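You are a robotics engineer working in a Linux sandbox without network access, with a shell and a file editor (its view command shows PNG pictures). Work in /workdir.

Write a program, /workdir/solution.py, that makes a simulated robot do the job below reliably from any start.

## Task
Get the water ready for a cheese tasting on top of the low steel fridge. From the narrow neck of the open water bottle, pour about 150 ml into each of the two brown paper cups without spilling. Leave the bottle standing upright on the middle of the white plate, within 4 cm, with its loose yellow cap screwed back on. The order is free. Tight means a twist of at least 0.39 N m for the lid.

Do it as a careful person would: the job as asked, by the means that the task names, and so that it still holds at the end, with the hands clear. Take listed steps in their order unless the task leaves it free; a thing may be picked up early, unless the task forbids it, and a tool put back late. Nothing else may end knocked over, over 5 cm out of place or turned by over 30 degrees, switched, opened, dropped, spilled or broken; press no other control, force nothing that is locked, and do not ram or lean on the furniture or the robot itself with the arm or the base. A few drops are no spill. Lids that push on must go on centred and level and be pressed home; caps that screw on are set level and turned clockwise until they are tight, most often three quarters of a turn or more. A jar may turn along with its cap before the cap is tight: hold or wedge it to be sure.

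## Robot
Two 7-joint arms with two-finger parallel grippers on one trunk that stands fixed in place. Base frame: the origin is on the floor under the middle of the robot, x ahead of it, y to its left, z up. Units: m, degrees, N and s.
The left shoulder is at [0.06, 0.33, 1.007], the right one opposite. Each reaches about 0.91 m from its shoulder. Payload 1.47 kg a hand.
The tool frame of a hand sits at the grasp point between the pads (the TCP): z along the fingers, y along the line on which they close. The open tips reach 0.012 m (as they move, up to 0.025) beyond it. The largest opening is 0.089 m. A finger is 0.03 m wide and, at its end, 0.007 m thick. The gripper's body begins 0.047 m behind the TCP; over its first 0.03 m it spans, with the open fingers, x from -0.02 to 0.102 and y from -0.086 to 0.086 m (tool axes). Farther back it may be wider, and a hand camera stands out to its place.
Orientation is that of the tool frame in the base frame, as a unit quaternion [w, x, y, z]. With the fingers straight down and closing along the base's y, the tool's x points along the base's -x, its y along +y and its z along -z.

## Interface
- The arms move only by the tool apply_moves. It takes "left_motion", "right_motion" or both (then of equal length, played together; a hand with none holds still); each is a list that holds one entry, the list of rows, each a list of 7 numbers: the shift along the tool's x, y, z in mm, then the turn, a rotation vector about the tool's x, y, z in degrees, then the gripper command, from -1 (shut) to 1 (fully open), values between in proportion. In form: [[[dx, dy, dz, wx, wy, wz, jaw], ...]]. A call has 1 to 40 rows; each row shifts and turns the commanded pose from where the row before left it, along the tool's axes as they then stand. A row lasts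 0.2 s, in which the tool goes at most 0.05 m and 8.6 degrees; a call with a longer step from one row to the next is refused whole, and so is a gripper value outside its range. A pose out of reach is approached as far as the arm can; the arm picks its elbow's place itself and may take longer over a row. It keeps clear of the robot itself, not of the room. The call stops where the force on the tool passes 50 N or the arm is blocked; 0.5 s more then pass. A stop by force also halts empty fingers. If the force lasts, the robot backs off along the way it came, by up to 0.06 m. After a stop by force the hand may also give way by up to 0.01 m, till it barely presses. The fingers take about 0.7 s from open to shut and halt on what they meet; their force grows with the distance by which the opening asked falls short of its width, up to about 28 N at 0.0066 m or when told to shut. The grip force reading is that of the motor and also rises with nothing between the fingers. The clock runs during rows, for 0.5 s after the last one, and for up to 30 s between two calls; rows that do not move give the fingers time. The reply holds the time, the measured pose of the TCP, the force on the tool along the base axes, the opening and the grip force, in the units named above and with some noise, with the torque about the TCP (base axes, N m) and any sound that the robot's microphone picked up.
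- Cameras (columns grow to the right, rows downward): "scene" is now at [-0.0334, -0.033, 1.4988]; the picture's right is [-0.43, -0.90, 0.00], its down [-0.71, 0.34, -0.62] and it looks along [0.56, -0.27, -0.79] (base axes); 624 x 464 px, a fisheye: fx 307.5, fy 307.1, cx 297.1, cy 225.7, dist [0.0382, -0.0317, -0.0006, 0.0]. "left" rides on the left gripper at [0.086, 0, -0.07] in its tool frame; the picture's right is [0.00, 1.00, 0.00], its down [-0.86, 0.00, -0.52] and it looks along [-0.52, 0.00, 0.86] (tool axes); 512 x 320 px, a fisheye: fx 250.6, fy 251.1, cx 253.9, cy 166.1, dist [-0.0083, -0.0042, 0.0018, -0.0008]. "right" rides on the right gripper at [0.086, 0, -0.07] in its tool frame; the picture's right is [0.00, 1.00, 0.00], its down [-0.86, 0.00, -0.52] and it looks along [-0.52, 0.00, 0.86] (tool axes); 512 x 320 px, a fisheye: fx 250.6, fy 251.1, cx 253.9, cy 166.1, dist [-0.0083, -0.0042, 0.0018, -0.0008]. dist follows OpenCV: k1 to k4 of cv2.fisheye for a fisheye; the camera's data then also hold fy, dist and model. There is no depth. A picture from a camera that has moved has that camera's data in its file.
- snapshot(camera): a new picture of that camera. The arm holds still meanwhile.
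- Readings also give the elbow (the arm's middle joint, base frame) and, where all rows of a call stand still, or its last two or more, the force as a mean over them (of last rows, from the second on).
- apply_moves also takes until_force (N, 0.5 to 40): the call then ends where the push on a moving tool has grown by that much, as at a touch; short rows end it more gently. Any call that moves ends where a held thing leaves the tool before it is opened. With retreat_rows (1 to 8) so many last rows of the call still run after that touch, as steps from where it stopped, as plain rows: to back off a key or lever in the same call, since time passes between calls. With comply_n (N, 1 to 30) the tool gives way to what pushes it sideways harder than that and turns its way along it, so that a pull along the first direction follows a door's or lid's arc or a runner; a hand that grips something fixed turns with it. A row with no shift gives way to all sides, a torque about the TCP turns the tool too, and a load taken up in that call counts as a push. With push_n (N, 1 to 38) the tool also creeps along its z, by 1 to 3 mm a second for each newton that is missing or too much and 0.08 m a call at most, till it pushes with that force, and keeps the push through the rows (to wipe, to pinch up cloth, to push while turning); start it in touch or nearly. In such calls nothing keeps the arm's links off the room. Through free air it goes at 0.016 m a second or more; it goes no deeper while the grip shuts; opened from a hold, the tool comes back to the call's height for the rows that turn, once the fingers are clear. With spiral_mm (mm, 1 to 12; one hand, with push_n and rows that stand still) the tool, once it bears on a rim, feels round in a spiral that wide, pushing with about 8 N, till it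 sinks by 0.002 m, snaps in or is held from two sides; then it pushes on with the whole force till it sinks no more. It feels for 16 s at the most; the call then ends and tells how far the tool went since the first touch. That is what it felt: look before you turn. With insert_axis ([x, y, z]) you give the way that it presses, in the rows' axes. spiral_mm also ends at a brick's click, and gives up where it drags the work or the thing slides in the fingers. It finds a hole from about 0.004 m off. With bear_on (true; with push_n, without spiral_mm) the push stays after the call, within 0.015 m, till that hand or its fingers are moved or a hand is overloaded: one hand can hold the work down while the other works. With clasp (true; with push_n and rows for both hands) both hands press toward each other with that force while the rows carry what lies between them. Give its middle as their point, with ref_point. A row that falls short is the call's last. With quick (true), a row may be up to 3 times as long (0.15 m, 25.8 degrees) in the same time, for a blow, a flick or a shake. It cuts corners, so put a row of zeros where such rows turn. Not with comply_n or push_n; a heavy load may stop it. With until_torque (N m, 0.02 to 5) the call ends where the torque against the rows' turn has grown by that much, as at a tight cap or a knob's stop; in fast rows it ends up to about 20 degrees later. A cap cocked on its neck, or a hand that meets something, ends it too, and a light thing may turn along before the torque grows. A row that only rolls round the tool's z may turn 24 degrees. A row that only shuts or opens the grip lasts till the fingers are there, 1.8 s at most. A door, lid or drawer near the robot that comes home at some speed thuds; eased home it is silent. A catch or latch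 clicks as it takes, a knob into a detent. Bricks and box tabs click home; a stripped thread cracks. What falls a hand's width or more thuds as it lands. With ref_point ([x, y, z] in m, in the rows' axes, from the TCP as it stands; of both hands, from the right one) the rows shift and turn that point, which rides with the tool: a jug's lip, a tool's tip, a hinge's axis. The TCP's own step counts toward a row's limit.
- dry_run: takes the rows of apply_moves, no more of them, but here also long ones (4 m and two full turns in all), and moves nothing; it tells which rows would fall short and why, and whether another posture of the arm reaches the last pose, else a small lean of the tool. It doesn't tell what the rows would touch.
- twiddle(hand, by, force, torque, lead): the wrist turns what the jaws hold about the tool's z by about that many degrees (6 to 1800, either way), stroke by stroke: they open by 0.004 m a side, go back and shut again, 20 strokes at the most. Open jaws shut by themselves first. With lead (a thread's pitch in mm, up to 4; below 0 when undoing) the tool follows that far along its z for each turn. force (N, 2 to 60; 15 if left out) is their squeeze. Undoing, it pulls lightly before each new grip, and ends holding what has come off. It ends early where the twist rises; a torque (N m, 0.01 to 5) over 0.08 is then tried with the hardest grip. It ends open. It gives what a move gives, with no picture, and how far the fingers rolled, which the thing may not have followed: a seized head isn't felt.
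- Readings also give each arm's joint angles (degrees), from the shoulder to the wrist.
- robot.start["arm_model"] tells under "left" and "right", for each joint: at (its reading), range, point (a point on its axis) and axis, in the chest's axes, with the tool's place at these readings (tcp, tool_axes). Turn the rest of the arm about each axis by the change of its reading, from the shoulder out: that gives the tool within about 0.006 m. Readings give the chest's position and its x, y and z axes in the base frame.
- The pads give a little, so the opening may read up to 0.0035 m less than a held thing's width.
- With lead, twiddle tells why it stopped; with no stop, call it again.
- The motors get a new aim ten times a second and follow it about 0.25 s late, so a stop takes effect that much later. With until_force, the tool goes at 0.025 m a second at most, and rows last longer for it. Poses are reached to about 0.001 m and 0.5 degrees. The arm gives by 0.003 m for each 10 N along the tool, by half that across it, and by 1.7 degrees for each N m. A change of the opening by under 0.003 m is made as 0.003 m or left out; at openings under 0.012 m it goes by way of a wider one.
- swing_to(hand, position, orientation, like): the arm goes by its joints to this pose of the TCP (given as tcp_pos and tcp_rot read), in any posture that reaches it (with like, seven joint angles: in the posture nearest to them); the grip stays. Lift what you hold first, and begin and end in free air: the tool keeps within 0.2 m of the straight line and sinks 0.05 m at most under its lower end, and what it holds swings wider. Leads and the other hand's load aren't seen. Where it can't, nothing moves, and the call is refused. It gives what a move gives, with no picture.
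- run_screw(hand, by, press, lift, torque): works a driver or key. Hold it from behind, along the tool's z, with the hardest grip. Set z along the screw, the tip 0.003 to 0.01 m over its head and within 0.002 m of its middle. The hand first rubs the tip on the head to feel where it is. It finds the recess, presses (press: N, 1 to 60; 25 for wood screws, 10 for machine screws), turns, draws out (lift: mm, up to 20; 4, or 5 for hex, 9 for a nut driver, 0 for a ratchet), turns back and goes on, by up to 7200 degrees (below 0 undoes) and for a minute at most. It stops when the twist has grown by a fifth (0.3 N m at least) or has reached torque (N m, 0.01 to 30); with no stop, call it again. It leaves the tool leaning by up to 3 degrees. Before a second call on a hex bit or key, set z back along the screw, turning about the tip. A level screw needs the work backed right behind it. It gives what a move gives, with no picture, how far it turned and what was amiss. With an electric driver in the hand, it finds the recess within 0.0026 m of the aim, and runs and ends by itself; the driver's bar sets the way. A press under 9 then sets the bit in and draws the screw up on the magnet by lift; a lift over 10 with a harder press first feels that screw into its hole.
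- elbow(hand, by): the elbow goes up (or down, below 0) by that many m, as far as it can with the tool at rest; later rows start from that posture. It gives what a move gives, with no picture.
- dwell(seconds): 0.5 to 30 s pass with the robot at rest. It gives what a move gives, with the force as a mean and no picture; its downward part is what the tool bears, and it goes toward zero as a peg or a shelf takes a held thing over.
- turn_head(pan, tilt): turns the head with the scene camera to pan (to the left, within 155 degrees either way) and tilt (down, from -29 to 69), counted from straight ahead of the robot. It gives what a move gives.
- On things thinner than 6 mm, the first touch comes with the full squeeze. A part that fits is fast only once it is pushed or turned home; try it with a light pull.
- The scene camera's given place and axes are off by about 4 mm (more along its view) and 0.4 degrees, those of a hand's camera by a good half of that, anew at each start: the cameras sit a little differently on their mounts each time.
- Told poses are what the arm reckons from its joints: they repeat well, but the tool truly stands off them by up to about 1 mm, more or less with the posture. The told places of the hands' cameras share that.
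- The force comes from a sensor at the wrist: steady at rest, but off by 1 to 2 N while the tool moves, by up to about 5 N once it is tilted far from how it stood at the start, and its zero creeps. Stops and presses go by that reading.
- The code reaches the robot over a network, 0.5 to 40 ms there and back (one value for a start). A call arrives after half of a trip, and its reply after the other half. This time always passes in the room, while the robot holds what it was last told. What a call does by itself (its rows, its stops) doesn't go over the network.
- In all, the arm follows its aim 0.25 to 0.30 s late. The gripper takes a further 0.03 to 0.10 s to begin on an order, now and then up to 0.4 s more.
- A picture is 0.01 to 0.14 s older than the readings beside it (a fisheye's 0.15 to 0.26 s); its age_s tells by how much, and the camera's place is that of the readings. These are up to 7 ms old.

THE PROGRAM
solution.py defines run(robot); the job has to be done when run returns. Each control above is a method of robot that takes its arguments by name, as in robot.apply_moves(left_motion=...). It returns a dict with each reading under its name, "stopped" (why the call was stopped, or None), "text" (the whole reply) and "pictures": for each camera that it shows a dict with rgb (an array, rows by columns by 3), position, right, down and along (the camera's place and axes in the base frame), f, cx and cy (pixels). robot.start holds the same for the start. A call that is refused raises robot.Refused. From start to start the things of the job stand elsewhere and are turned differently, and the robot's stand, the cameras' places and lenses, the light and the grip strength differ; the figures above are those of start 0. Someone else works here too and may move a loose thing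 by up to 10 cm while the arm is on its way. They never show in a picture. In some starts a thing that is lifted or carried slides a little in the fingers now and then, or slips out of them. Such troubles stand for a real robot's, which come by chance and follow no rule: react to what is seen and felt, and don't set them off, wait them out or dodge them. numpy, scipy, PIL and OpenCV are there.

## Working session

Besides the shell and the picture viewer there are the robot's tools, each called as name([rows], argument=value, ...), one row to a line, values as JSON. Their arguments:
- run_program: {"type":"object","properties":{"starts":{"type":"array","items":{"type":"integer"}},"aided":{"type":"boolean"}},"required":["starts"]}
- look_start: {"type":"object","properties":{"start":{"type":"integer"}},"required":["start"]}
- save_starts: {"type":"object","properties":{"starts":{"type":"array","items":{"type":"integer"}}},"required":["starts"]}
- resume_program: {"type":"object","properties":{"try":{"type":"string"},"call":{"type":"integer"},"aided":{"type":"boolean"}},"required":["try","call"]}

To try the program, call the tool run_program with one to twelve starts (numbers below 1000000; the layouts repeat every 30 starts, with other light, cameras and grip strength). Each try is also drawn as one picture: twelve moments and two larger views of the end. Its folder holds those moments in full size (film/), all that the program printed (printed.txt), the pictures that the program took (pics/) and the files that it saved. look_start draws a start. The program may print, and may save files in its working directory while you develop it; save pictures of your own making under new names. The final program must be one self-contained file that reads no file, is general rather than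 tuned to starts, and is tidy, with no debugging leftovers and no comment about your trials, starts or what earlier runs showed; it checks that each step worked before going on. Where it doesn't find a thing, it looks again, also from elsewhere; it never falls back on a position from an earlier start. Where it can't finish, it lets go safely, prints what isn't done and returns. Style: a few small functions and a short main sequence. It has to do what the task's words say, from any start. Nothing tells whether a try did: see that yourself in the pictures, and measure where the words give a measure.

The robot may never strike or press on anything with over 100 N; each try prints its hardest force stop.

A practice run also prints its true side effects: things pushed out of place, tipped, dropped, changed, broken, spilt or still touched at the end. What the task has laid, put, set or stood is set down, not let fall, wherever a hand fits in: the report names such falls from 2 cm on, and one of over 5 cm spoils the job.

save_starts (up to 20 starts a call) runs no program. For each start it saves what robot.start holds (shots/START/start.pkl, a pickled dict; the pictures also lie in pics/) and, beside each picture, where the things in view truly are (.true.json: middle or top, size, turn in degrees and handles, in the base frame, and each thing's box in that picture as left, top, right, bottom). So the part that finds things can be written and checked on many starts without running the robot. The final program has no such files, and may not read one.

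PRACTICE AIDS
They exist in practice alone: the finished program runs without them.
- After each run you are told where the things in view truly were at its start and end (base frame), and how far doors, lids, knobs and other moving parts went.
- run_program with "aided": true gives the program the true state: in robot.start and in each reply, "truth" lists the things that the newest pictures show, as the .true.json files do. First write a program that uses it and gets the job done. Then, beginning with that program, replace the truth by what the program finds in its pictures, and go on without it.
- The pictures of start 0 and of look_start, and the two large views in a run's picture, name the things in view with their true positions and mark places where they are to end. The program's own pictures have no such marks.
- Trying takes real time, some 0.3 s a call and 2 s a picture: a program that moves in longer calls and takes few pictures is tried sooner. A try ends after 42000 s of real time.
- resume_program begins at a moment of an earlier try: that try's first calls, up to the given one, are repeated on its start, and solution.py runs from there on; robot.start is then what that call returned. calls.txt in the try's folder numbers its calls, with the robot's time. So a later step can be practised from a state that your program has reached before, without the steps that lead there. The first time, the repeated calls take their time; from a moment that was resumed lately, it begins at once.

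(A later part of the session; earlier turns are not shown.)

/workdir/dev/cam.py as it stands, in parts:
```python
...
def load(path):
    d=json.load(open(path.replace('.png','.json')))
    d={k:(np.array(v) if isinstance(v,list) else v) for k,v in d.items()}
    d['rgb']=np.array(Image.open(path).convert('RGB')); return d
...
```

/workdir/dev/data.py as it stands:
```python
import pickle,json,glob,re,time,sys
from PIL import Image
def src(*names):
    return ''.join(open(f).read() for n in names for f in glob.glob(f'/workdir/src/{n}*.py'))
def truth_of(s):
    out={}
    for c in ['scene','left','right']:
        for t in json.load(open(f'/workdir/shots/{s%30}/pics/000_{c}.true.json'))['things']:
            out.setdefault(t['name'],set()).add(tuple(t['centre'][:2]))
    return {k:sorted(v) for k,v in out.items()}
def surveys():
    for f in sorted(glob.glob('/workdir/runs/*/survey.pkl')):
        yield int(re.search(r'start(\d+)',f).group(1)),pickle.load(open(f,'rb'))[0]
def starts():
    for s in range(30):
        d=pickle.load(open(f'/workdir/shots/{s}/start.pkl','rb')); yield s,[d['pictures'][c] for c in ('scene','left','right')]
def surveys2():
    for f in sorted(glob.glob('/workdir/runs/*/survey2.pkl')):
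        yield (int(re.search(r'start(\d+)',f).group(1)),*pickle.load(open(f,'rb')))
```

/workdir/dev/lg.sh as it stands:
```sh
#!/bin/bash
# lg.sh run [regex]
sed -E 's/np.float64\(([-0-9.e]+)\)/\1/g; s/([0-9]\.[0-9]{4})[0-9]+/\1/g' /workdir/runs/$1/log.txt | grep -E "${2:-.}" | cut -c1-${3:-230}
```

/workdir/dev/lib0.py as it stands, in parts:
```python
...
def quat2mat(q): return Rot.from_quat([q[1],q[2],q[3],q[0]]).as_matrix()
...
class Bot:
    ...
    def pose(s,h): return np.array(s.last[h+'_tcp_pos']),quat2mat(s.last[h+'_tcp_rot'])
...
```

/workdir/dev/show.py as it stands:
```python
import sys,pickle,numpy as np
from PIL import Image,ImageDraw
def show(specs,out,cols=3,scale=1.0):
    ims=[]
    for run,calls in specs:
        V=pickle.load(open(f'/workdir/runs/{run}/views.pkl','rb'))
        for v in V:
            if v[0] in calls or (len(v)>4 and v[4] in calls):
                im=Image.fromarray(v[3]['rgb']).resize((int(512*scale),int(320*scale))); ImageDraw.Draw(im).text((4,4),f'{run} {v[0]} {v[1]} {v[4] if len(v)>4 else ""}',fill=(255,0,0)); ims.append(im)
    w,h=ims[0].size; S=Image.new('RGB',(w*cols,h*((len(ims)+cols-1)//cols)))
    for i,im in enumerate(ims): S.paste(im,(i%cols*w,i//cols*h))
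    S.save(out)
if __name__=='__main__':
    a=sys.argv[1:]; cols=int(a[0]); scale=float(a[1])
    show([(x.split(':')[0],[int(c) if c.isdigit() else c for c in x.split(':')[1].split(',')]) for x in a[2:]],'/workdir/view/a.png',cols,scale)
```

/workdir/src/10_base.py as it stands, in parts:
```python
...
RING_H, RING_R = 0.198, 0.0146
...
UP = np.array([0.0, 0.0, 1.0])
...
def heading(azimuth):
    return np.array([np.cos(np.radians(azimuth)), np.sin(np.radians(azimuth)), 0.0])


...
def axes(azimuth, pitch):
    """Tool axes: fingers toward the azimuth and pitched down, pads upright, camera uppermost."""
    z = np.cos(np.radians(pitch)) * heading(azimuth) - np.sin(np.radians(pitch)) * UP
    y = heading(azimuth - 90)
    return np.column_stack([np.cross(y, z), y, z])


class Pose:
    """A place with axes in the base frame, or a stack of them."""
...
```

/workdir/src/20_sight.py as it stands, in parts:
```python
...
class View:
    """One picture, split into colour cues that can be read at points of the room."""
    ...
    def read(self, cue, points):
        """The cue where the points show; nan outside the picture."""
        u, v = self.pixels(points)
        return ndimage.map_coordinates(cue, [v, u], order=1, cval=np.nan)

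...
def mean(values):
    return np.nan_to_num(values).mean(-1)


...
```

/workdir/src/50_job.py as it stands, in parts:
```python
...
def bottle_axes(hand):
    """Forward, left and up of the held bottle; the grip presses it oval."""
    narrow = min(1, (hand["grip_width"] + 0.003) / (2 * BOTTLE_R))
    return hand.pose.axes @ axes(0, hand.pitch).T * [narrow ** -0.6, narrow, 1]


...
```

```bash
cd /workdir; dev/lg.sh 018_start62 '' 220 | grep -v -E "locate|room_to|water_in|park" | head -110
```

```text
[21 26s] find_things {'first cup': ([0.846, 0.05], 1.87), 'second cup': ([0.544, -0.022], 1.56), 'plate': ([0.572, 0.412], 1.85), 'cap': ([0.76, 0.125], 2.38), 'bottle': ([0.525, 0.1], 3.17)}
[21 26s] survey True front 0.4700 clutter 546
[22 26s] choose left  10 az -20 gap 57 spare 30 from [ 21. -54. -12. 107.  -3.  80. -11.]
[30 42s] close_on left [0.523, 0.0961, 0.9817] F [-0.1, 0.4, 1.2] w 0.0564 17.7 q [106. -77. -92. 149.  -7.  -9. -76.]
[31 42s] grip_bottle left ring [ 89.8  -1.3 -19.1] q 0.59 grasp 106 pitch 10 true grasp 111 tilt 0 vs 0
[33 43s] sits_well left False take_bottle q 0.69 grasp 129 pitch 12.5 w 0.0556 15.8 true grasp 135 tilt 2 vs 2
[34 45s] apply_moves ["stopped in row 5 (left hand): the force on the tool changed by as much as was asked; the commanded pose now lies on the row's line, as far along as the tool got"]
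[34 45s] feel True left [0.5234, 0.0963, 1.006] F [0.0, -0.3, -4.0] w 0.0556 16.2 q [104. -74. -88. 149.  -6.  -8. -73.]
[34 45s] take_bottle RAISED Trouble('the bottle slid as it was lifted')
[35 46s] let_go left [0.5234, 0.0963, 1.0061] F [-0.1, -0.3, -0.1] w 0.0889 0.0 q [104. -74. -88. 149.  -6.  -8. -73.] [([0.76, 0.12, 0.876], 0, -90.0)] [([0.527, 0.096, 0.977], 1, -79.0)]
[53 62s] find_things {'first cup': ([0.844, 0.05], 1.9), 'second cup': ([0.546, -0.022], 1.56), 'plate': ([0.572, 0.412], 1.83), 'cap': ([0.76, 0.125], 2.35), 'bottle': ([0.53, 0.095], 3.14)}
[53 62s] survey True front 0.4700 clutter 546
[54 62s] choose left  10 az -20 gap 52 spare 32 from [ 26. -54. -13. 107.  -7.  81.  -8.]
[62 78s] close_on left [0.5259, 0.0925, 0.9812] F [0.0, 0.4, 1.1] w 0.0559 16.5 q [107. -77. -94. 148. -16.  -9. -68.]
[63 78s] grip_bottle left ring [ 90.3  -0.8 -18.9] q 0.59 grasp 106 pitch 10 true grasp 111 tilt 0 vs 0
[65 79s] sits_well left True take_bottle q 0.6 grasp 106 pitch 10.1 w 0.0556 17.0 true grasp 111 tilt 0 vs 0
[68 83s] sits_well left True keep_hold q 0.59 grasp 106 pitch 9.9 w 0.0556 16.9 true grasp 111 tilt 0 vs 0
[68 83s] take_bottle 388 left [0.5248, 0.0922, 1.1264] F [0.2, -0.4, -4.2] w 0.0556 16.9 q [100. -66. -72. 143.  -9.   1. -53.]
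[69 83s] choose left  (array([0.61, 0.25]), 0, 1.7255) az 2 gap 61 spare 31 from [100. -66. -72. 143.  -9.   1. -53.]
[71 93s] sits_well left True stand_bottle q 0.6 grasp 110 pitch 12.5 w 0.0556 15.5 true grasp 114 tilt 4 vs 3
[73 99s] apply_moves ["stopped in row 18 (left hand): the force on the tool changed by as much as was asked; the commanded pose now lies on the row's line, as far along as the tool got"]
[73 99s] feel True left [0.6147, 0.2488, 0.9838] F [-0.3, -0.5, -3.7] w 0.0556 16.0 q [ 66.  27. -54. 147.  13. -56.  19.]
[74 100s] let_go left [0.6147, 0.2488, 0.9838] F [-0.1, -0.2, -0.1] w 0.0889 0.1 q [ 66.  27. -54. 147.  13. -56.  19.] [([0.76, 0.12, 0.876], 0, -90.0)] [([0.613, 0.249, 0.976], 0, -13.0)]
[76 106s] swing_to []
[76 106s] swing left [0.3297, 0.3401, 1.3601] F [0.0, -0.3, 0.3] w 0.0889 0.0 q [ -6. -50.  -7. 106.  17.  84. -28.]
[76 106s] stand_bottle [([0.613, 0.249, 0.976], 0, -13.0)]
[77 106s] choose right  17 az 20 gap 28 spare 29 from [-14. -49.  -5. 106.  23.  85. -33.]
[85 119s] close_on right [0.6095, 0.2474, 0.979] F [1.2, -2.3, 0.3] w 0.0559 16.2 q [  38.   41.   12.   77.  119.   17. -133.]
[86 119s] grip_bottle right ring [ 87.2  -0.7 -19. ] q 0.65 grasp 109 pitch 17 true grasp 109 tilt 0 vs 0
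[88 120s] sits_well right True take_bottle q 0.64 grasp 109 pitch 17.1 w 0.0559 16.4 true grasp 109 tilt 0 vs 0
[90 123s] sits_well right True keep_hold q 0.64 grasp 109 pitch 17.1 w 0.0559 16.2 true grasp 109 tilt 0 vs 0
[90 123s] take_bottle 388 right [0.6093, 0.2482, 1.1287] F [0.3, -1.8, -5.4] w 0.0559 16.2 q [ 41.  32.   8.  75.  83.  15. -92.]
[91 123s] choose right  (55.8563, -85) az 20 gap 22 spare 31 from [ 41.  32.   8.  75.  83.  15. -92.]
[93 131s] sits_well right True keep_hold q 0.63 grasp 109 pitch 17.0 w 0.0559 15.5 true grasp 109 tilt 0 vs 0
[95 134s] sits_well right True keep_hold q 0.65 grasp 109 pitch 17.2 w 0.0559 16.0 true grasp 109 tilt 40 vs 40
[98 139s] sits_well right True keep_hold q 0.65 grasp 109 pitch 16.7 w 0.0559 16.9 true grasp 109 tilt 41 vs 41
[101 144s] sits_well right True keep_hold q 0.65 grasp 109 pitch 16.9 w 0.0559 16.2 true grasp 108 tilt 40 vs 40
[103 146s] sits_well right True keep_hold q 0.63 grasp 109 pitch 16.7 w 0.0559 16.0 true grasp 108 tilt 0 vs 1
[103 146s] fill_cup served 150 right [0.7262, 0.0498, 1.1289] F [0.3, -1.3, -5.5] w 0.0559 16.0 q [ 22.  26.   9.  83.  88.  16. -98.]
[104 146s] choose right  (62.3589, -85) az 20 gap 55 spare 36 from [ 22.  26.   9.  83.  88.  16. -98.]
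[106 155s] sits_well right True keep_hold q 0.64 grasp 109 pitch 16.8 w 0.0559 16.7 true grasp 109 tilt 0 vs 0
[108 157s] sits_well right True keep_hold q 0.64 grasp 109 pitch 16.9 w 0.0559 16.3 true grasp 109 tilt 40 vs 40
[111 162s] sits_well right True keep_hold q 0.65 grasp 109 pitch 16.9 w 0.0559 16.2 true grasp 109 tilt 41 vs 41
[114 167s] sits_well right True keep_hold q 0.64 grasp 109 pitch 16.9 w 0.0559 15.5 true grasp 109 tilt 40 vs 40
[116 170s] sits_well right True keep_hold q 0.65 grasp 110 pitch 16.7 w 0.0559 15.7 true grasp 109 tilt 1 vs 1
[116 170s] fill_cup served 150 right [0.4257, -0.0321, 1.1284] F [0.9, -1.6, -5.6] w 0.0559 15.7 q [  31.  -33.    8.  145.  106.   18. -107.]
[117 170s] choose right  (array([0.53, 0.25]), 0, 70.9746) az 71 gap 43 spare 34 from [  31.  -33.    8.  145.  106.   18. -107.]
[119 179s] sits_well right True stand_bottle q 0.63 grasp 109 pitch 17.0 w 0.0559 15.9 true grasp 109 tilt 1 vs 1
[121 186s] apply_moves ["stopped in row 20 (right hand): the force on the tool changed by as much as was asked; the commanded pose now lies on the row's line, as far along as the tool got"]
[121 186s] feel True right [0.5292, 0.2425, 0.979] F [0.9, -1.6, -3.5] w 0.0559 15.9 q [  37.   30.   14.   94.  124.   23. -140.]
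[122 187s] let_go right [0.5292, 0.2425, 0.979] F [0.8, -1.8, -1.2] w 0.0889 0.1 q [  37.   30.   14.   94.  124.   23. -140.] [([0.76, 0.12, 0.876], 0, -90.0)] [([0.531, 0.246, 0.976], 0, -4.0)]
[125 193s] stand_bottle [([0.531, 0.246, 0.976], 0, -4.0)]
[126 193s] choose left  (array([0.76 , 0.125]), 52) az -66 gap 16 spare 45 from [ -6. -49.  -7. 106.  17.  84. -28.]
[132 203s] feel False left [0.7593, 0.1257, 0.8999] F [0.0, -0.7, 0.0] w 0.0499 0.1 q [  8.  43.   2.  76.  43.  48. -84.]
[133 205s] close_on left [0.7592, 0.1257, 0.9] F [-0.1, -0.6, 0.0] w 0.0312 16.6 q [  8.  43.   2.  76.  43.  48. -84.]
[134 210s] take_cap [([0.533, 0.337, 1.337], 1, -44.0)]
[135 210s] choose right  0 az 20 gap 68 spare 25 from [ -2. -50.  -8. 107.  15.  82. -26.]
[142 221s] close_on right [0.5258, 0.2426, 0.9941] F [0.1, -2.0, -1.6] w 0.0559 17.3 q [ 67.  48. -12. 100.  23. -57.  -4.]
[143 221s] grip_bottle right ring [74.5 -0.9  9.4] q 0.53 grasp 123 pitch 0 true grasp 124 tilt 0 vs 0
[143 221s] steady_bottle
[144 221s] choose left  None az 40 gap 29 spare 61 from [ -0. -14.  -7.  80.  15.  79. -26.]
[148 227s] apply_moves ["stopped in row 6 (left hand): the force on the tool changed by as much as was asked; the commanded pose now lies on the row's line, as far along as the tool got"]
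[148 227s] feel True left [0.5277, 0.2436, 1.1127] F [-0.4, -0.5, 0.3] w 0.0312 16.6 q [-19. -21.  36. 121. -23.  57.  68.]
[149 227s] cap_height inf [([0.532, 0.247, 1.089], 0, 16.0)]
[150 234s] apply_moves ['the left tool went since the first touch: [-0.0022, -0.0011, -0.0068]', 'stopped in row 2 (left hand): it sank and bears again, or is held from two sides; the commanded pose is now the measured o
[151 234s] cap_height 7.2 [([0.531, 0.246, 1.083], 0, 16.0)]
[152 235s] let_go left [0.5255, 0.2427, 1.1059] F [-0.4, -0.5, 0.0] w 0.0497 0.1 q [-19. -22.  36. 123. -24.  54.  69.] [([0.531, 0.246, 1.083], 0, 16.0)] [([0.531, 0.246, 0.977], 0, -5.0)]
[152 235s] seat_cap
[155 265s] twiddle ['fingers rolled: 253.0', 'strokes: 4', 'stopped: the twist at the wrist rose to the torque asked for']
[157 266s] cap_height 4.0 [([0.53, 0.245, 1.08], 0, 104.0)]
[157 266s] screw_cap [([0.53, 0.245, 1.08], 0, 104.0)] [([0.529, 0.245, 0.977], 0, -6.0)]
[161 271s] let_go right [0.5256, 0.2424, 0.9937] F [0.6, -1.8, -2.8] w 0.0889 0.1 q [ 67.  48. -12. 100.  23. -57.  -4.] [([0.529, 0.245, 1.08], 0, 104.0)] [([0.529, 0.245, 0.976], 0, -6.0)]
[163 276s] swing_to []
[163 276s] swing right [0.3292, -0.3404, 1.3604] F [0.1, -0.4, -0.8] w 0.0889 0.0 q [-14. -49.  -5. 106.  23.  86. -33.]
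[176 286s] find_things {'first cup': ([0.846, 0.05], 1.92), 'second cup': ([0.546, -0.022], 1.59), 'plate': ([0.572, 0.412], 1.6), 'bottle': ([0.53, 0.245], 2.53)}
[176 286s] survey True front 0.4700 clutter 546
[177 286s] choose left  10 az -20 gap 47 spare 30 from [ -3. -49.  -8. 106.  15.  83. -26.]
[185 298s] close_on left [0.5312, 0.2429, 0.9816] F [-0.4, -0.2, 1.3] w 0.0559 16.5 q [  81.  -70.  -79.  149.   59.    3. -130.]
[185 298s] grip_bottle left ring [ 85.1  -0.2 -14.9] q 0.93 grasp 112 pitch 10 true grasp 111 tilt 0 vs 0
[187 300s] sits_well left True take_bottle q 0.93 grasp 112 pitch 10 w 0.0556 16.3 true grasp 129 tilt 7 vs 0
[189 302s] sits_well left True keep_hold q 0.93 grasp 112 pitch 10 w 0.0556 15.4 true grasp 128 tilt 7 vs 0
[189 302s] take_bottle 388 left [0.5309, 0.2424, 1.1318] F [0.1, -0.7, -4.3] w 0.0556 15.4 q [  65.  -51.  -55.  143.   57.   18. -102.]
[190 302s] choose left  (array([0.572, 0.412]), 0.0065, -0.9027) az -1 gap 119 spare 26 from [  65.  -51.  -55.  143.   57.   18. -102.]
[192 305s] sits_well left True stand_bottle q 0.93 grasp 112 pitch 10 w 0.0556 15.7 true grasp 129 tilt 7 vs 0
[197 309s] apply_moves ["stopped in row 9 (left hand): the force on the tool changed by as much as was asked; the commanded pose now lies on the row's line, as far along as the tool got"]
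[197 309s] feel True left [0.5727, 0.412, 1.0132] F [-0.2, -0.5, -3.6] w 0.0556 15.5 q [ 90. -79. -80. 154.  22. -63. -88.]
[198 310s] let_go left [0.5727, 0.412, 1.0132] F [-0.4, -0.5, -0.3] w 0.0884 0.0 q [ 90. -79. -81. 154.  22. -63. -88.] [([0.584, 0.412, 1.086], 0, 155.0)] [([0.584, 0.412, 0.983], 0, 45.0)]
[200 316s] swing_to []
[200 316s] swing left [0.3293, 0.3404, 1.3605] F [-0.3, -0.9, -0.1] w 0.0884 0.0 q [ 21. -53. -12. 107.  -3.  81. -11.]
[200 316s] stand_bottle [([0.584, 0.412, 0.983], 0, 45.0)]
[217 329s] find_things {'first cup': ([0.846, 0.05], 1.87), 'second cup': ([0.546, -0.022], 1.54), 'plate': ([0.572, 0.412], 1.67), 'bottle': ([0.585, 0.415], 2.16)}
[217 329s] survey True front 0.4700 clutter 546
[217 329s] end real 993
```

```bash
cd /workdir && dev/lg.sh 018_start7 '' 250 | grep -v -E "room_to|water_in" | tail -75
```

```text
[60 92s] locate second cup [ 0.5372 -0.0316] 0.87 guess [ 0.5372 -0.0316] [([0.536, -0.03, 0.926], 0, -110.0), ([0.612, -0.256, 0.926], 0, -112.0)]
[60 92s] sits_well right True keep_hold q 0.75 grasp 112 pitch 20.0 w 0.0547 15.8 true grasp 114 tilt 38 vs 38
[62 95s] sits_well right True keep_hold q 0.76 grasp 112 pitch 19.9 w 0.0547 15.5 true grasp 114 tilt 0 vs 0
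[62 95s] fill_cup served 150 right [0.4219, -0.0518, 1.1313] F [0.0, 0.8, -4.0] w 0.0547 15.5 q [ 39. -36.  -5. 147.  84.  23. -96.]
    76.    37.    39.    28.]
[63 95s] choose right  (array([0.478, 0.28 ]), 0, 75.5728) az 76 gap 52 spare 34 from [ 39. -36.  -5. 147.  84.  23. -96.]
[65 109s] sits_well right True stand_bottle q 0.76 grasp 112 pitch 20.0 w 0.0547 15.4 true grasp 113 tilt 1 vs 0
[67 116s] apply_moves ["stopped in row 20 (right hand): the force on the tool changed by as much as was asked; the commanded pose now lies on the row's line, as far along as the tool got"]
[67 116s] feel True right [0.475, 0.2768, 0.9833] F [0.2, 0.6, -1.9] w 0.0547 15.8 q [  49.   29.    6.   95.  119.   22. -131.]
[68 117s] let_go right [0.475, 0.2768, 0.9833] F [-0.3, 0.5, -0.2] w 0.0883 0.1 q [  49.   29.    6.   95.  119.   22. -131.] [([0.66, 0.07, 0.876], 0, -90.0)] [([0.476, 0.28, 0.976], 0, -59.0)]
[71 123s] park right [  6. -51. -10. 108.   9.  81. -21.]
[71 123s] stand_bottle [([0.476, 0.28, 0.976], 0, -59.0)]
[72 123s] choose left  (array([0.665, 0.07 ]), 52) az -23 gap 35 spare 35 from [ 22. -54. -13. 107.  -4.  81. -10.]
[75 128s] locate cap [0.6635 0.0715] 0.7 guess [0.665 0.07 ] [([0.66, 0.07, 0.876], 0, -90.0)]
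[77 130s] locate cap [0.662  0.0715] 0.86 guess [0.665 0.07 ] [([0.66, 0.07, 0.876], 0, -90.0)]
[78 134s] feel False left [0.6578, 0.0739, 0.9012] F [0.7, 0.2, 0.3] w 0.0499 0.1 q [ 24.  22.  -1. 118.  -0.   2.   0.]
[79 136s] close_on left [0.6579, 0.0739, 0.9012] F [0.7, 0.3, 0.5] w 0.0317 24.5 q [ 24.  22.  -1. 118.  -0.   2.   0.]
[80 138s] apply_moves ['heard: thud', 'stopped in row 8 (left hand): the held thing left the tool; the commanded pose is now the measured one']
[80 138s] GO FAILED take_cap [0.389 3.108] [0.53 0.34 1.36] left [0.6282, 0.0734, 1.0948] F [1.1, -0.1, -0.4] w 0.0253 0.1 q [ 24.   2.   0. 109.  -1.  30.   2.]
[80 138s] take_cap RAISED Trouble('the left arm did not get to its place')
[81 138s] let_go left [0.6283, 0.0733, 1.0945] F [0.5, 0.4, 0.3] w 0.0499 0.2 q [ 24.   2.   0. 109.  -1.  30.   2.] [([0.752, 0.072, 0.876], 0, -114.0)] [([0.476, 0.28, 0.976], 0, -59.0)]
[84 143s] park left [ 20. -53. -13. 107.  -2.  81. -12.]
[86 144s] park right [  6. -51. -10. 107.   9.  82. -21.]
[99 155s] find_things {'first cup': ([0.616, -0.254], 1.88), 'second cup': ([0.54, -0.03], 1.69), 'plate': ([0.54, 0.42], 1.6), 'cap': ([0.755, 0.075], 2.78), 'bottle': ([0.48, 0.28], 2.77)}
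[99 155s] survey True front 0.3780 clutter 590
[100 155s] choose left  (array([0.755, 0.075]), 52) az 0 gap 30 spare 54 from [ 18. -52. -12. 107.  -0.  81. -13.]
[103 164s] locate cap [0.755 0.075] 0.71 guess [0.755 0.075] [([0.752, 0.072, 0.876], 0, -114.0)]
[105 166s] locate cap [0.7535 0.075 ] 0.85 guess [0.755 0.075] [([0.752, 0.072, 0.876], 0, -114.0)]
[106 170s] feel False left [0.7481, 0.0738, 0.9003] F [0.8, 0.2, 0.4] w 0.0499 0.1 q [ 19.  37.   3.  90. -41.  22.  54.]
[107 171s] close_on left [0.7482, 0.0731, 0.9008] F [0.4, 0.5, 0.7] w 0.0317 24.4 q [ 19.  37.   3.  90. -41.  22.  54.]
[108 176s] take_cap [([0.531, 0.337, 1.337], 4, -133.0)]
[109 176s] choose right  0 az 20 gap 33 spare 31 from [  6. -51. -10. 107.   9.  82. -21.]
[112 182s] locate bottle [0.477 0.28 ] 0.93 guess [0.48 0.28] [([0.476, 0.28, 0.976], 0, -59.0)]
[114 184s] locate bottle [0.477  0.2815] 0.92 guess [0.48 0.28] [([0.476, 0.28, 0.976], 0, -59.0)]
[116 188s] close_on right [0.4757, 0.2755, 0.9949] F [-0.3, 0.6, 0.4] w 0.055 16.5 q [  63.   31.  -17.  103.  141.   56. -145.]
[117 188s] grip_bottle right ring [73.7  2.4  8.9] q 0.51 grasp 124 pitch 0 true grasp 124 tilt 0 vs 0
[117 188s] steady_bottle
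[118 188s] choose left  None az -47 gap 29 spare 48 from [  3. -14.  -9.  80.  14.  79. -25.]
[120 190s] locate neck [0.4797 0.2811] 0.76 guess [0.4767 0.2811] [([0.476, 0.281, 0.977], 0, -59.0)]
[120 190s] locate cap [0.4425 0.3204] 0.66 guess [0.441  0.3189] [([0.439, 0.32, 1.136], 9, -160.0)]
[122 194s] apply_moves ["stopped in row 8 (left hand): the force on the tool changed by as much as was asked; the commanded pose now lies on the row's line, as far along as the tool got"]
[122 194s] feel True left [0.4754, 0.2828, 1.1077] F [0.7, -0.7, 0.8] w 0.0317 24.5 q [ 12. -32. -15. 135.  26.  53. -61.]
[123 194s] cap_height 8.4 [([0.477, 0.281, 1.085], 8, -160.0)]
[124 194s] cap_height 8.4 [([0.477, 0.281, 1.085], 8, -160.0)]
[125 195s] let_go left [0.4754, 0.2828, 1.1077] F [0.7, -0.1, 0.4] w 0.0496 0.0 q [ 12. -32. -15. 135.  26.  53. -61.] [([0.477, 0.281, 1.083], 0, -160.0)] [([0.477, 0.281, 0.977], 0, -59.0)]
[125 195s] seat_cap
[128 229s] twiddle ['fingers rolled: 243.0', 'strokes: 4', 'stopped: the twist at the wrist rose to the torque asked for']
[130 230s] cap_height 4.6 [([0.477, 0.28, 1.08], 0, -61.0)]
[130 230s] screw_cap [([0.477, 0.28, 1.08], 0, -61.0)] [([0.477, 0.28, 0.977], 0, -55.0)]
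[133 233s] park left [ -2. -50.  -7. 107.  14.  83. -26.]
[134 234s] let_go right [0.4761, 0.2755, 0.9946] F [0.2, 0.6, 0.0] w 0.0883 0.0 q [  63.   31.  -17.  103.  141.   56. -145.] [([0.477, 0.28, 1.08], 0, -61.0)] [([0.477, 0.28, 0.976], 0, -55.0)]
[137 240s] park right [  5. -51.  -9. 107.   9.  82. -21.]
[150 251s] find_things {'first cup': ([0.616, -0.254], 1.82), 'second cup': ([0.54, -0.03], 1.67), 'plate': ([0.54, 0.42], 1.59), 'bottle': ([0.48, 0.28], 2.54)}
[150 251s] survey True front 0.3780 clutter 590
[151 251s] choose left  10 az -20 gap 42 spare 31 from [ -3. -50.  -7. 107.  15.  83. -26.]
[154 258s] locate bottle [0.4815 0.28  ] 0.96 guess [0.48 0.28] [([0.477, 0.28, 0.976], 0, -55.0)]
[156 259s] locate bottle [0.4785 0.2845] 0.92 guess [0.48 0.28] [([0.477, 0.28, 0.976], 0, -55.0)]
[159 264s] close_on left [0.4791, 0.284, 0.9815] F [1.4, -0.6, 3.4] w 0.055 20.2 q [  64.  -57.  -83.  150.   43.   36. -119.]
[159 264s] grip_bottle left ring [ 85.2   0.4 -15. ] q 0.92 grasp 111 pitch 10 true grasp 111 tilt 0 vs 0
[161 266s] sits_well left True take_bottle q 0.92 grasp 111 pitch 10 w 0.055 19.9 true grasp 112 tilt 0 vs 0
[163 268s] sits_well left True keep_hold q 0.92 grasp 111 pitch 10 w 0.055 19.9 true grasp 112 tilt 0 vs 0
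[163 268s] take_bottle 335 left [0.4788, 0.2844, 1.1326] F [1.7, -0.3, -3.8] w 0.055 19.9 q [ 52. -54. -59. 142.  43.  44. -97.]
[164 268s] choose left  (array([0.54, 0.42]), 0.0065, -29.3825) az -29 gap 107 spare 31 from [ 52. -54. -59. 142.  43.  44. -97.]
[166 270s] sits_well left True stand_bottle q 0.92 grasp 111 pitch 10 w 0.055 20.4 true grasp 112 tilt 1 vs 0
[169 270s] locate plate [0.5355 0.4185] 0.73 guess [0.54 0.42] [([0.535, 0.416, 0.88], 0, 5.0)]
[171 277s] apply_moves ["stopped in row 20 (left hand): the force on the tool changed by as much as was asked; the commanded pose now lies on the row's line, as far along as the tool got"]
[171 277s] feel True left [0.5403, 0.4202, 0.9879] F [1.5, 0.4, -3.2] w 0.055 20.6 q [  62.  -74.  -79.  150.   52.   -4. -124.]
[172 278s] let_go left [0.5403, 0.4202, 0.9879] F [1.5, 0.4, 0.4] w 0.089 0.1 q [  62.  -74.  -79.  150.   52.   -4. -124.] [([0.543, 0.419, 1.086], 0, -22.0)] [([0.543, 0.419, 0.983], 0, -16.0)]
[175 283s] park left [ -6. -50.  -7. 107.  17.  83. -28.]
[175 283s] stand_bottle [([0.543, 0.419, 0.983], 0, -16.0)]
[177 284s] park left [ -6. -49.  -7. 106.  17.  84. -28.]
[179 285s] park right [  4. -50.  -9. 107.  10.  82. -22.]
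[192 296s] find_things {'first cup': ([0.616, -0.254], 1.85), 'second cup': ([0.54, -0.03], 1.72), 'plate': ([0.54, 0.42], 1.59), 'bottle': ([0.545, 0.415], 2.39)}
[192 296s] survey True front 0.3780 clutter 590
[192 296s] end real 913
```

```bash
cd /workdir && for r in runs/016_start* runs/018_start*; do echo "== $(basename $r)"; dev/lg.sh $(basename $r) 'close_on left.* w 0.03|take_cap|locate cap .*1\.1[0-9]*\], |left the tool|cap_height|twiddle' 210 | sed -E 's/ F \[.*\] w/ w/; s/ q \[.*//; s/guess \[[^]]*\]//; s/, .stopped: the twist.*//' | tr '\n' '|' | sed -E 's/\[[0-9]+ [0-9]+s\] //g' | cut -c1-700; echo; done
```

```text
== 016_start11
close_on left [0.7069, 0.0701, 0.9009] w 0.0315 21.2|take_cap [([0.533, 0.34, 1.334], 0, -108.0)]|apply_moves ['heard: thud, thud', 'stopped in row 15 (left hand): the held thing left the tool; the commanded pose is now the measured one']|

== 016_start20
close_on left [0.7077, 0.0728, 0.9013] w 0.0312 27.3|take_cap [([0.534, 0.339, 1.335], 0, -28.0)]|locate cap [0.5361 0.1767] 0.66  [([0.531, 0.178, 1.14], 0, 18.0)]|cap_height 7.6 [([0.587, 0.206, 1.089], 1, 19.0)]|cap_height 7.6 [([0.587, 0.206, 1.089], 1, 19.0)]|twiddle ['fingers rolled: 250.0', 'strokes: 4'|cap_height 4.4 [([0.586, 0.205, 1.086], 0, 111.0)]|

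== 016_start61
close_on left [0.6572, 0.1227, 0.9006] w 0.0313 16.3|take_cap [([0.531, 0.339, 1.335], 1, -71.0)]|locate cap [0.4352 0.3412] 0.64  [([0.436, 0.34, 1.141], 0, -105.0)]|cap_height 8.6 [([0.465, 0.296, 1.089], 0, -105.0)]|cap_height 8.6 [([0.465, 0.296, 1.089], 0, -105.0)]|twiddle ['fingers rolled: 242.0', 'strokes: 4'|cap_height 5.4 [([0.465, 0.295, 1.086], 0, -9.0)]|

== 016_start62
apply_moves ['heard: thud', 'stopped in row 13 (right hand): the held thing left the tool; the commanded pose is now the measured one']|

== 016_start63
close_on left [0.7006, 0.0721, 0.9009] w 0.0313 16.6|take_cap [([0.54, 0.339, 1.335], 1, -98.0)]|locate cap [0.4918 0.3714] 0.8  [([0.494, 0.369, 1.14], 0, -128.0)]|cap_height 7.2 [([0.524, 0.336, 1.089], 0, -128.0)]|cap_height 7.2 [([0.524, 0.336, 1.089], 0, -128.0)]|twiddle ['fingers rolled: 256.0', 'strokes: 4'|cap_height 4.2 [([0.524, 0.334, 1.086], 0, -31.0)]|

== 016_start68
close_on left [0.7064, 0.0691, 0.901] w 0.0317 22.0|take_cap [([0.534, 0.341, 1.336], 0, -89.0)]|close_on left [0.4766, 0.0103, 0.9002] w 0.0317 22.0|take_cap [([0.533, 0.34, 1.336], 1, -89.0)]|close_on left [0.4773, 0.0749, 0.9025] w 0.0317 21.9|take_cap [([0.532, 0.337, 1.334], 0, -106.0)]|locate cap [0.502  0.2924] 0.72  [([0.501, 0.294, 1.139], 1, -135.0)]|cap_height 7.8 [([0.539, 0.254, 1.089], 0, -135.0)]|cap_height 7.8 [([0.539, 0.254, 1.089], 0, -135.0)]|twiddle ['fingers rolled: 255.0', 'strokes: 4'|cap_height 4.6 [([0.539, 0.254, 1.087], 1, -46.0)]|

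== 016_start7
apply_moves ['heard: thud', 'stopped in row 10 (right hand): the held thing left the tool; the commanded pose is now the measured one']|

== 016_start70
close_on left [0.7041, 0.0209, 0.9006] w 0.0317 22.0|take_cap [([0.537, 0.338, 1.336], 0, -95.0)]|locate cap [0.5226 0.2804] 0.75  [([0.523, 0.281, 1.141], 1, -125.0)]|cap_height 7.4 [([0.557, 0.249, 1.089], 0, -125.0)]|cap_height 7.4 [([0.557, 0.249, 1.089], 0, -125.0)]|twiddle ['fingers rolled: 231.0', 'strokes: 3'|twiddle ['fingers rolled: 1.0', 'strokes: 2'|cap_height 4.2 [([0.557, 0.248, 1.086], 0, -32.0)]|

== 016_start72
close_on left [0.6563, 0.0232, 0.9012] w 0.0316 22.2|take_cap [([0.532, 0.338, 1.337], 9, -80.0)]|locate cap [0.4591 0.2906] 0.8  [([0.459, 0.29, 1.143], 9, -109.0)]|cap_height 7.6 [([0.495, 0.248, 1.091], 8, -108.0)]|cap_height 7.6 [([0.495, 0.248, 1.091], 8, -108.0)]|twiddle ['fingers rolled: 266.0', 'strokes: 4'|cap_height 4.6 [([0.495, 0.249, 1.086], 0, -21.0)]|

== 016_start77
close_on left [0.6549, 0.0697, 0.9005] w 0.0313 16.1|take_cap [([0.536, 0.337, 1.338], 0, -98.0)]|locate cap [0.3896 0.1485] 0.68  [([0.389, 0.149, 1.135], 0, -106.0)]|cap_height 7.4 [([0.439, 0.128, 1.083], 0, -106.0)]|cap_height 7.6 [([0.439, 0.128, 1.083], 0, -106.0)]|twiddle ['fingers rolled: 246.0', 'strokes: 4'|cap_height 4.2 [([0.438, 0.127, 1.08], 0, -12.0)]|

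== 016_start81
close_on left [0.7057, 0.0238, 0.9015] w 0.0316 21.9|take_cap [([0.537, 0.336, 1.336], 1, -84.0)]|locate cap [0.471  0.2913] 0.54  [([0.471, 0.292, 1.139], 1, -69.0)]|cap_height 7.6 [([0.527, 0.289, 1.089], 1, -66.0)]|cap_height 7.6 [([0.527, 0.289, 1.089], 1, -66.0)]|twiddle ['fingers rolled: 256.0', 'strokes: 4'|cap_height 4.8 [([0.526, 0.289, 1.086], 0, 20.0)]|

== 016_start89
close_on left [0.707, 0.1201, 0.9014] w 0.0315 18.9|take_cap [([0.531, 0.34, 1.334], 1, -95.0)]|locate cap [0.4822 0.3796] 0.59  [([0.48, 0.38, 1.14], 0, -68.0)]|cap_height 7.6 [([0.533, 0.386, 1.089], 1, -68.0)]|cap_height 7.6 [([0.533, 0.386, 1.089], 0, -68.0)]|twiddle ['fingers rolled: 246.0', 'strokes: 4'|cap_height 4.6 [([0.533, 0.383, 1.086], 0, 24.0)]|

== 018_start11
close_on left [0.7073, 0.0702, 0.9016] w 0.0312 21.5|take_cap [([0.532, 0.341, 1.332], 5, -122.0)]|locate cap [0.457  0.3294] 0.48  [([0.454, 0.33, 1.137], 5, -102.0)]|cap_height 8.4 [([0.511, 0.331, 1.089], 1, -102.0)]|cap_height 8.4 [([0.511, 0.331, 1.089], 1, -102.0)]|twiddle ['fingers rolled: 252.0', 'strokes: 4'|cap_height 5.2 [([0.511, 0.33, 1.086], 0, -14.0)]|

== 018_start20
close_on left [0.7076, 0.073, 0.9003] w 0.0315 27.0|take_cap [([0.533, 0.341, 1.335], 1, -29.0)]|locate cap [0.5256 0.1736] 0.67  [([0.521, 0.176, 1.141], 0, 18.0)]|cap_height 7.4 [([0.576, 0.201, 1.089], 0, 18.0)]|cap_height 7.4 [([0.576, 0.201, 1.089], 0, 18.0)]|twiddle ['fingers rolled: 250.0', 'strokes: 4'|cap_height 4.0 [([0.575, 0.201, 1.086], 0, 112.0)]|

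== 018_start62
close_on left [0.7592, 0.1257, 0.9] w 0.0312 16.6|take_cap [([0.533, 0.337, 1.337], 1, -44.0)]|locate cap [0.4907 0.2164] 0.61  [([0.49, 0.213, 1.136], 1, 16.0)]|cap_height inf [([0.532, 0.247, 1.089], 0, 16.0)]|cap_height 7.2 [([0.531, 0.246, 1.083], 0, 16.0)]|twiddle ['fingers rolled: 253.0', 'strokes: 4'|cap_height 4.0 [([0.53, 0.245, 1.08], 0, 104.0)]|

== 018_start63
close_on left [0.7022, 0.0725, 0.9005] w 0.0313 16.7|take_cap [([0.537, 0.337, 1.336], 1, -98.0)]|locate cap [0.4836 0.3711] 0.79  [([0.485, 0.368, 1.141], 0, -129.0)]|cap_height 7.2 [([0.517, 0.331, 1.089], 0, -128.0)]|cap_height 7.2 [([0.517, 0.331, 1.089], 0, -128.0)]|twiddle ['fingers rolled: 256.0', 'strokes: 4'|cap_height 4.0 [([0.517, 0.33, 1.086], 0, -37.0)]|

== 018_start68
close_on left [0.7065, 0.0679, 0.9012] w 0.0312 19.3|take_cap [([0.535, 0.342, 1.335], 1, -119.0)]|locate cap [0.4834 0.2569] 0.66  [([0.482, 0.259, 1.14], 1, -108.0)]|cap_height 8.2 [([0.539, 0.251, 1.09], 1, -108.0)]|cap_height 8.2 [([0.539, 0.251, 1.09], 1, -108.0)]|twiddle ['fingers rolled: 275.0', 'strokes: 4'|cap_height 4.6 [([0.537, 0.25, 1.086], 1, -18.0)]|

== 018_start7
close_on left [0.6579, 0.0739, 0.9012] w 0.0317 24.5|apply_moves ['heard: thud', 'stopped in row 8 (left hand): the held thing left the tool; the commanded pose is now the measured one']|GO FAILED take_cap [0.389 3.108] [0.53 0.34 1.36] left [0.6282, 0.0734, 1.0948] w 0.0253 0.1|take_cap RAISED Trouble('the left arm did not get to its place')|close_on left [0.7482, 0.0731, 0.9008] w 0.0317 24.4|take_cap [([0.531, 0.337, 1.337], 4, -133.0)]|locate cap [0.4425 0.3204] 0.66  [([0.439, 0.32, 1.136], 9, -160.0)]|cap_height 8.4 [([0.477, 0.281, 1.085], 8, -160.0)]|cap_height 8.4 [([0.477, 0.281, 1.085], 8, -160.0)]|twiddle ['fingers rolled: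 243.0', 'strokes: 4'|cap_height 4.6 [([0.477, 0.28, 1.08]

== 018_start72
close_on left [0.6573, 0.0248, 0.9003] w 0.0312 16.9|take_cap [([0.534, 0.34, 1.337], 4, -72.0)]|locate cap [0.4379 0.2554] 0.67  [([0.437, 0.255, 1.142], 3, -63.0)]|cap_height 8.4 [([0.492, 0.244, 1.09], 6, -63.0)]|cap_height 8.4 [([0.492, 0.244, 1.091], 6, -63.0)]|twiddle ['fingers rolled: 253.0', 'strokes: 4'|cap_height 4.4 [([0.49, 0.242, 1.086], 0, 30.0)]|

== 018_start81
close_on left [0.7055, 0.0223, 0.9014] w 0.0316 21.8|take_cap [([0.531, 0.338, 1.334], 0, -84.0)]|locate cap [0.469  0.2875] 0.51  [([0.47, 0.288, 1.139], 2, -69.0)]|cap_height 7.6 [([0.522, 0.285, 1.089], 0, -70.0)]|cap_height 7.6 [([0.522, 0.285, 1.089], 0, -70.0)]|twiddle ['fingers rolled: 260.0', 'strokes: 4'|cap_height 4.4 [([0.521, 0.284, 1.086], 0, 18.0)]|
```

```bash
cd /workdir && for r in runs/018_start*; do echo -n "$(basename $r): "; grep -E "grip_bottle|sits_well" $r/log.txt | sed -E 's/np.float64\(([-0-9.e]+)\)/\1/g' | awk '{ if ($3=="grip_bottle") printf "\n   G%s ", substr($4,1,1); for(i=1;i<=NF;i++){ if($i=="pitch"){p=$(i+1); g=$(i-1)} if($i=="true"){t=$(i+2)} if($i=="tilt"){e=$(i+1)-$(i+3)} } printf "%s/%s,%.0f(%+d) ", g,t,p,e }'; echo; done; grep -h -E "FAILED|RAISED|REFUSED|dry" runs/018_start*/log.txt | cut -c1-200; dev/lg.sh 016_start11 'left the tool|let_go left' 260
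```

```text
018_start11: 
   Gl 113/112,10(+0) 113/113,10(+0) 113/113,10(+1) 114/114,11(+1) 
   Gr 107/112,10(+0) 107/113,10(+0) 107/112,10(+0) 107/112,10(+0) 107/112,10(+1) 107/112,11(+0) 107/112,10(+0) 107/112,11(+0) 107/112,10(+0) 107/112,10(+0) 107/111,10(+0) 108/112,13(-1) 108/113,13(+1) 113/117,17(+1) 
   Gr 120/125,0(+1) 
018_start20: 
   Gr 115/111,10(+0) 115/111,10(+0) 115/112,10(+1) 114/112,10(+1) 114/112,11(+1) 115/112,10(+1) 114/112,10(+1) 115/112,10(+0) 115/112,10(+0) 114/112,11(+1) 114/111,11(+1) 114/112,10(+1) 115/112,10(+1) 114/111,10(+1) 
   Gr 128/125,0(+1) 
018_start62: 
   Gl 106/111,10(+0) 129/135,12(+0) 
   Gl 106/111,10(+0) 106/111,10(+0) 106/111,10(+0) 110/114,12(+1) 
   Gr 109/109,17(+0) 109/109,17(+0) 109/109,17(+0) 109/109,17(+0) 109/109,17(+0) 109/109,17(+0) 109/108,17(+0) 109/108,17(-1) 109/109,17(+0) 109/109,17(+0) 109/109,17(+0) 109/109,17(+0) 110/109,17(+0) 109/109,17(+0) 
   Gr 123/124,0(+0) 
   Gl 112/111,10(+0) 112/129,10(+7) 112/128,10(+7) 112/129,10(+7) 
018_start63: 
   Gl 110/111,10(+0) 110/111,10(+0) 110/112,10(+0) 110/112,10(+0) 
   Gr 111/112,10(+0) 111/112,10(+0) 111/112,10(+0) 111/112,10(+0) 111/112,10(+0) 111/112,9(+0) 111/112,10(+0) 111/112,10(+0) 111/112,10(+0) 110/112,9(-1) 110/112,10(+0) 110/111,9(+0) 111/111,9(+0) 111/111,10(+0) 
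   Gr 123/124,0(+1) 
018_start68: 
   Gr 108/112,10(+0) 108/112,10(+1) 107/112,10(+1) 107/111,10(+1) 108/112,10(+0) 108/112,10(+1) 110/113,13(-1) 109/113,13(+0) 112/116,15(+1) 112/116,15(-1) 112/116,15(+0) 116/118,19(-1) 113/118,20(+1) 115/120,21(+1) 
   Gr 122/125,0(+1) 
018_start7: 
   Gr 108/109,17(+0) 108/110,17(+0) 109/110,17(+0) 109/109,17(+0) 108/109,17(+0) 108/110,17(+1) 108/109,17(+0) 109/109,17(+1) 108/110,17(+0) 108/110,17(+0) 113/113,20(+0) 112/114,20(+0) 112/114,20(+0) 112/113,20(+1) 
   Gr 124/124,0(+0) 
   Gl 111/111,10(+0) 111/112,10(+0) 111/112,10(+0) 111/112,10(+1) 
018_start72: 
   Gl 108/111,10(+0) 108/112,10(+0) 108/112,10(+0) 108/113,10(+0) 
   Gr 114/111,10(+0) 114/111,10(+0) 114/112,10(+0) 115/113,9(+0) 115/113,10(+0) 114/113,11(+0) 118/116,14(+0) 118/116,14(+0) 118/116,14(+0) 117/116,14(+0) 117/116,14(+0) 117/116,14(+0) 121/119,16(+0) 124/122,18(+1) 
   Gr 126/124,0(+0) 
018_start81: 
   Gr 109/108,17(+0) 109/109,17(+0) 109/108,17(+0) 111/111,19(-1) 111/111,19(+1) 111/111,19(+1) 113/112,23(+1) 113/112,23(+1) 112/112,23(+1) 113/112,23(+0) 113/111,23(+0) 113/112,23(+0) 112/112,23(+0) 112/112,23(+1) 
   Gr 126/125,0(-1) 
[34 45s] take_bottle RAISED Trouble('the bottle slid as it was lifted')
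[80 138s] GO FAILED take_cap [0.389 3.108] [0.53 0.34 1.36] left [0.6282, 0.0734, 1.0948] F [1.1, -0.1, -0.4] w 0.0253 0.1 q [ 24.   2.   0. 109.  -1.  30.   2.]
[80 138s] take_cap RAISED Trouble('the left arm did not get to its place')
[44 65s] let_go left [0.508, 0.3251, 0.9955] F [-0.1, 0.3, 0.1] w 0.0887 0.1 q [  62.  -69.  -81.  153.   30.   17. -106.] [([0.71, 0.07, 0.876], 0, -90.0)] [([0.506, 0.327, 0.983], 0, -164.0)]
[497 691s] apply_moves ['heard: thud, thud', 'stopped in row 15 (left hand): the held thing left the tool; the commanded pose is now the measured one']
```

```bash
cd /workdir && python3 dev/show.py 3 1 018_start62:186,188,189,31,33 018_start7:161,163,166 016_start70:136; python3 - <<'E'
import pickle
for r in ('018_start62','018_start7'):
    print([(v[0],v[4]) for v in pickle.load(open(f'/workdir/runs/{r}/views.pkl','rb')) if v[0]>158 and v[1]=='left'])
E
```

```text
[(165, 'survey'), (167, 'survey'), (169, 'survey'), (180, 'approach'), (182, 'approach'), (187, 'take_bottle'), (189, 'carry'), (192, 'stand_bottle'), (193, 'stand_bottle'), (206, 'survey'), (208, 'survey'), (210, 'survey')]
[(161, 'take_bottle'), (163, 'carry'), (166, 'stand_bottle'), (167, 'stand_bottle'), (181, 'survey'), (183, 'survey'), (185, 'survey')]
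```

View /workdir/view/a.png

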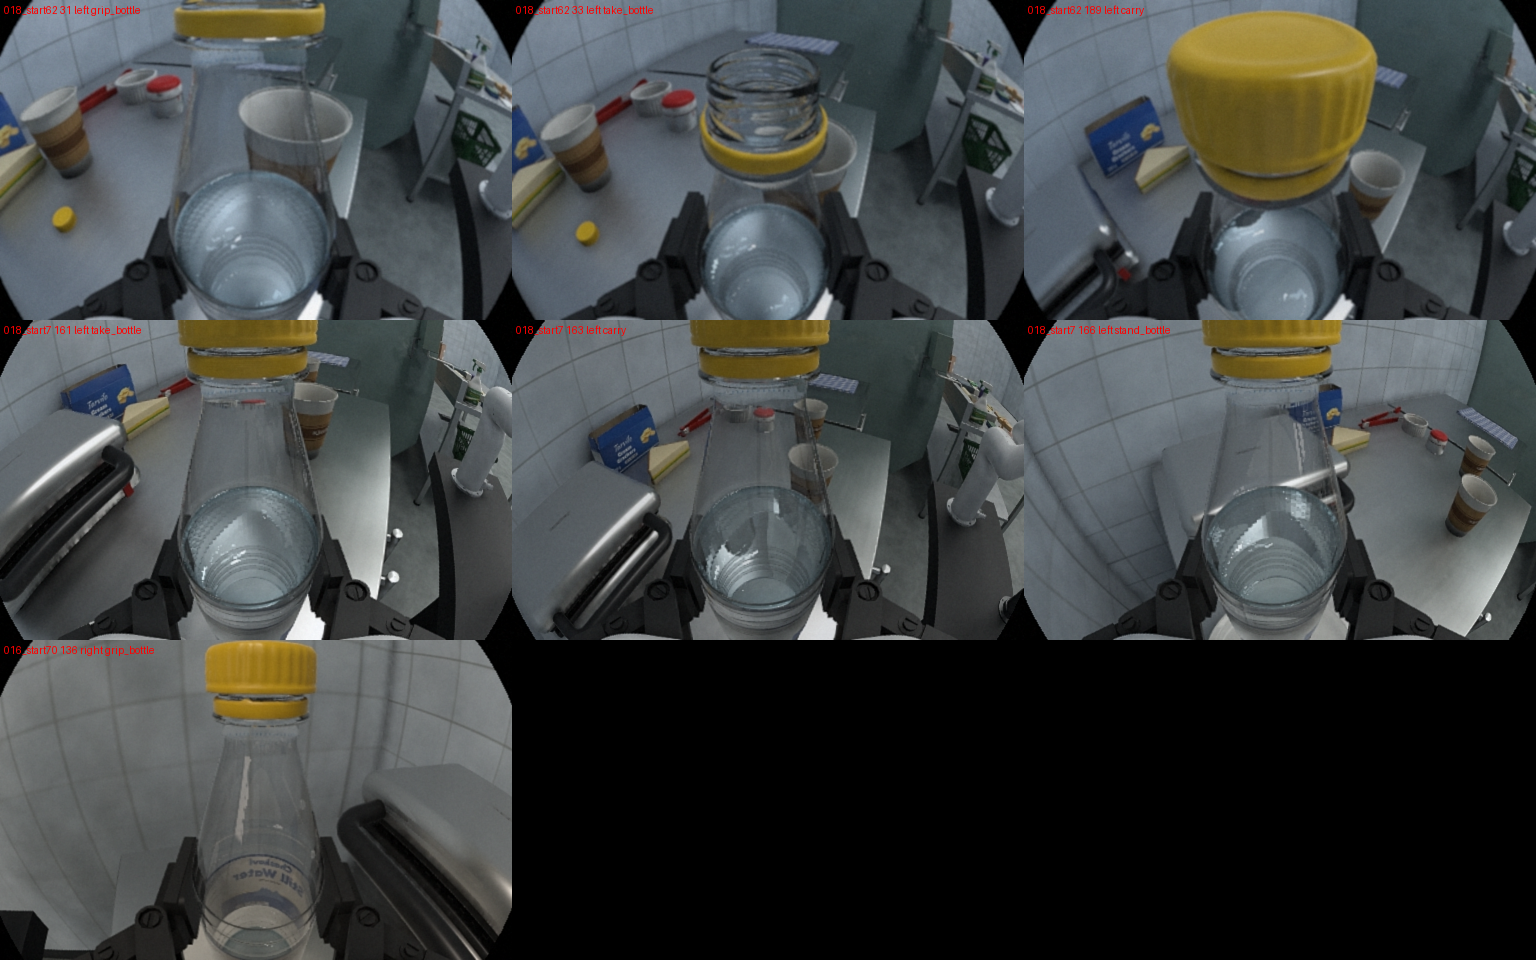

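```bash
cd /workdir && cat > /tmp/s7.py <<'E'
import sys; sys.path.insert(0,'dev')
from data import *
from lib0 import quat2mat
exec(src('10','20','30','40','50'))
np.set_printoptions(precision=2,suppress=True,linewidth=200)
class H:
    def __getitem__(s,k): return s.w
for run,t0 in (('018_start62',295),('018_start7',260),('016_start77',380),('014_start2',200)):
  for v in pickle.load(open(f'runs/{run}/views.pkl','rb')):
    r=v[2]
    if v[1]=='left' and 0.05<r['left_grip_width']<0.06 and r['left_finger_force']>5 and r['clock']>t0:
        h=H(); h.pose=Pose(r['left_tcp_pos'],quat2mat(r['left_tcp_rot'])); h.w=r['left_grip_width']; h.pitch=10; h.ring=(0.087 if run>'018' else 0.078)*UP@axes(0,10); view=View(v[3])
        ring=h.pose.position+h.pose.axes@h.ring; o=[]
        for d in (0,0.008,0.012,0.016,0.02,0.025,0.03):
            neck=np.array([RING_R*heading(a)-d*UP for a in range(120,241,10)]); o.append(mean(view.read(view.yellow,ring+neck@bottle_axes(h).T)))
        print(run,v[0],np.array(o))
E
python3 /tmp/s7.py
```

```text
018_start62 187 [0.48 0.55 0.5  0.48 0.48 0.5  0.44]
018_start62 189 [0.47 0.54 0.5  0.48 0.47 0.49 0.44]
018_start62 192 [0.51 0.58 0.56 0.55 0.54 0.55 0.52]
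018_start62 193 [0.51 0.58 0.56 0.54 0.53 0.54 0.52]
018_start7 161 [0.43 0.01 0.05 0.03 0.   0.   0.  ]
018_start7 163 [0.43 0.02 0.02 0.01 0.01 0.01 0.01]
018_start7 166 [0.4  0.02 0.   0.02 0.   0.01 0.  ]
018_start7 167 [0.41 0.02 0.   0.02 0.   0.01 0.  ]
016_start77 220 [0. 0. 0. 0. 0. 0. 0.]
014_start2 147 [0.01 0.   0.   0.   0.   0.01 0.  ]
```

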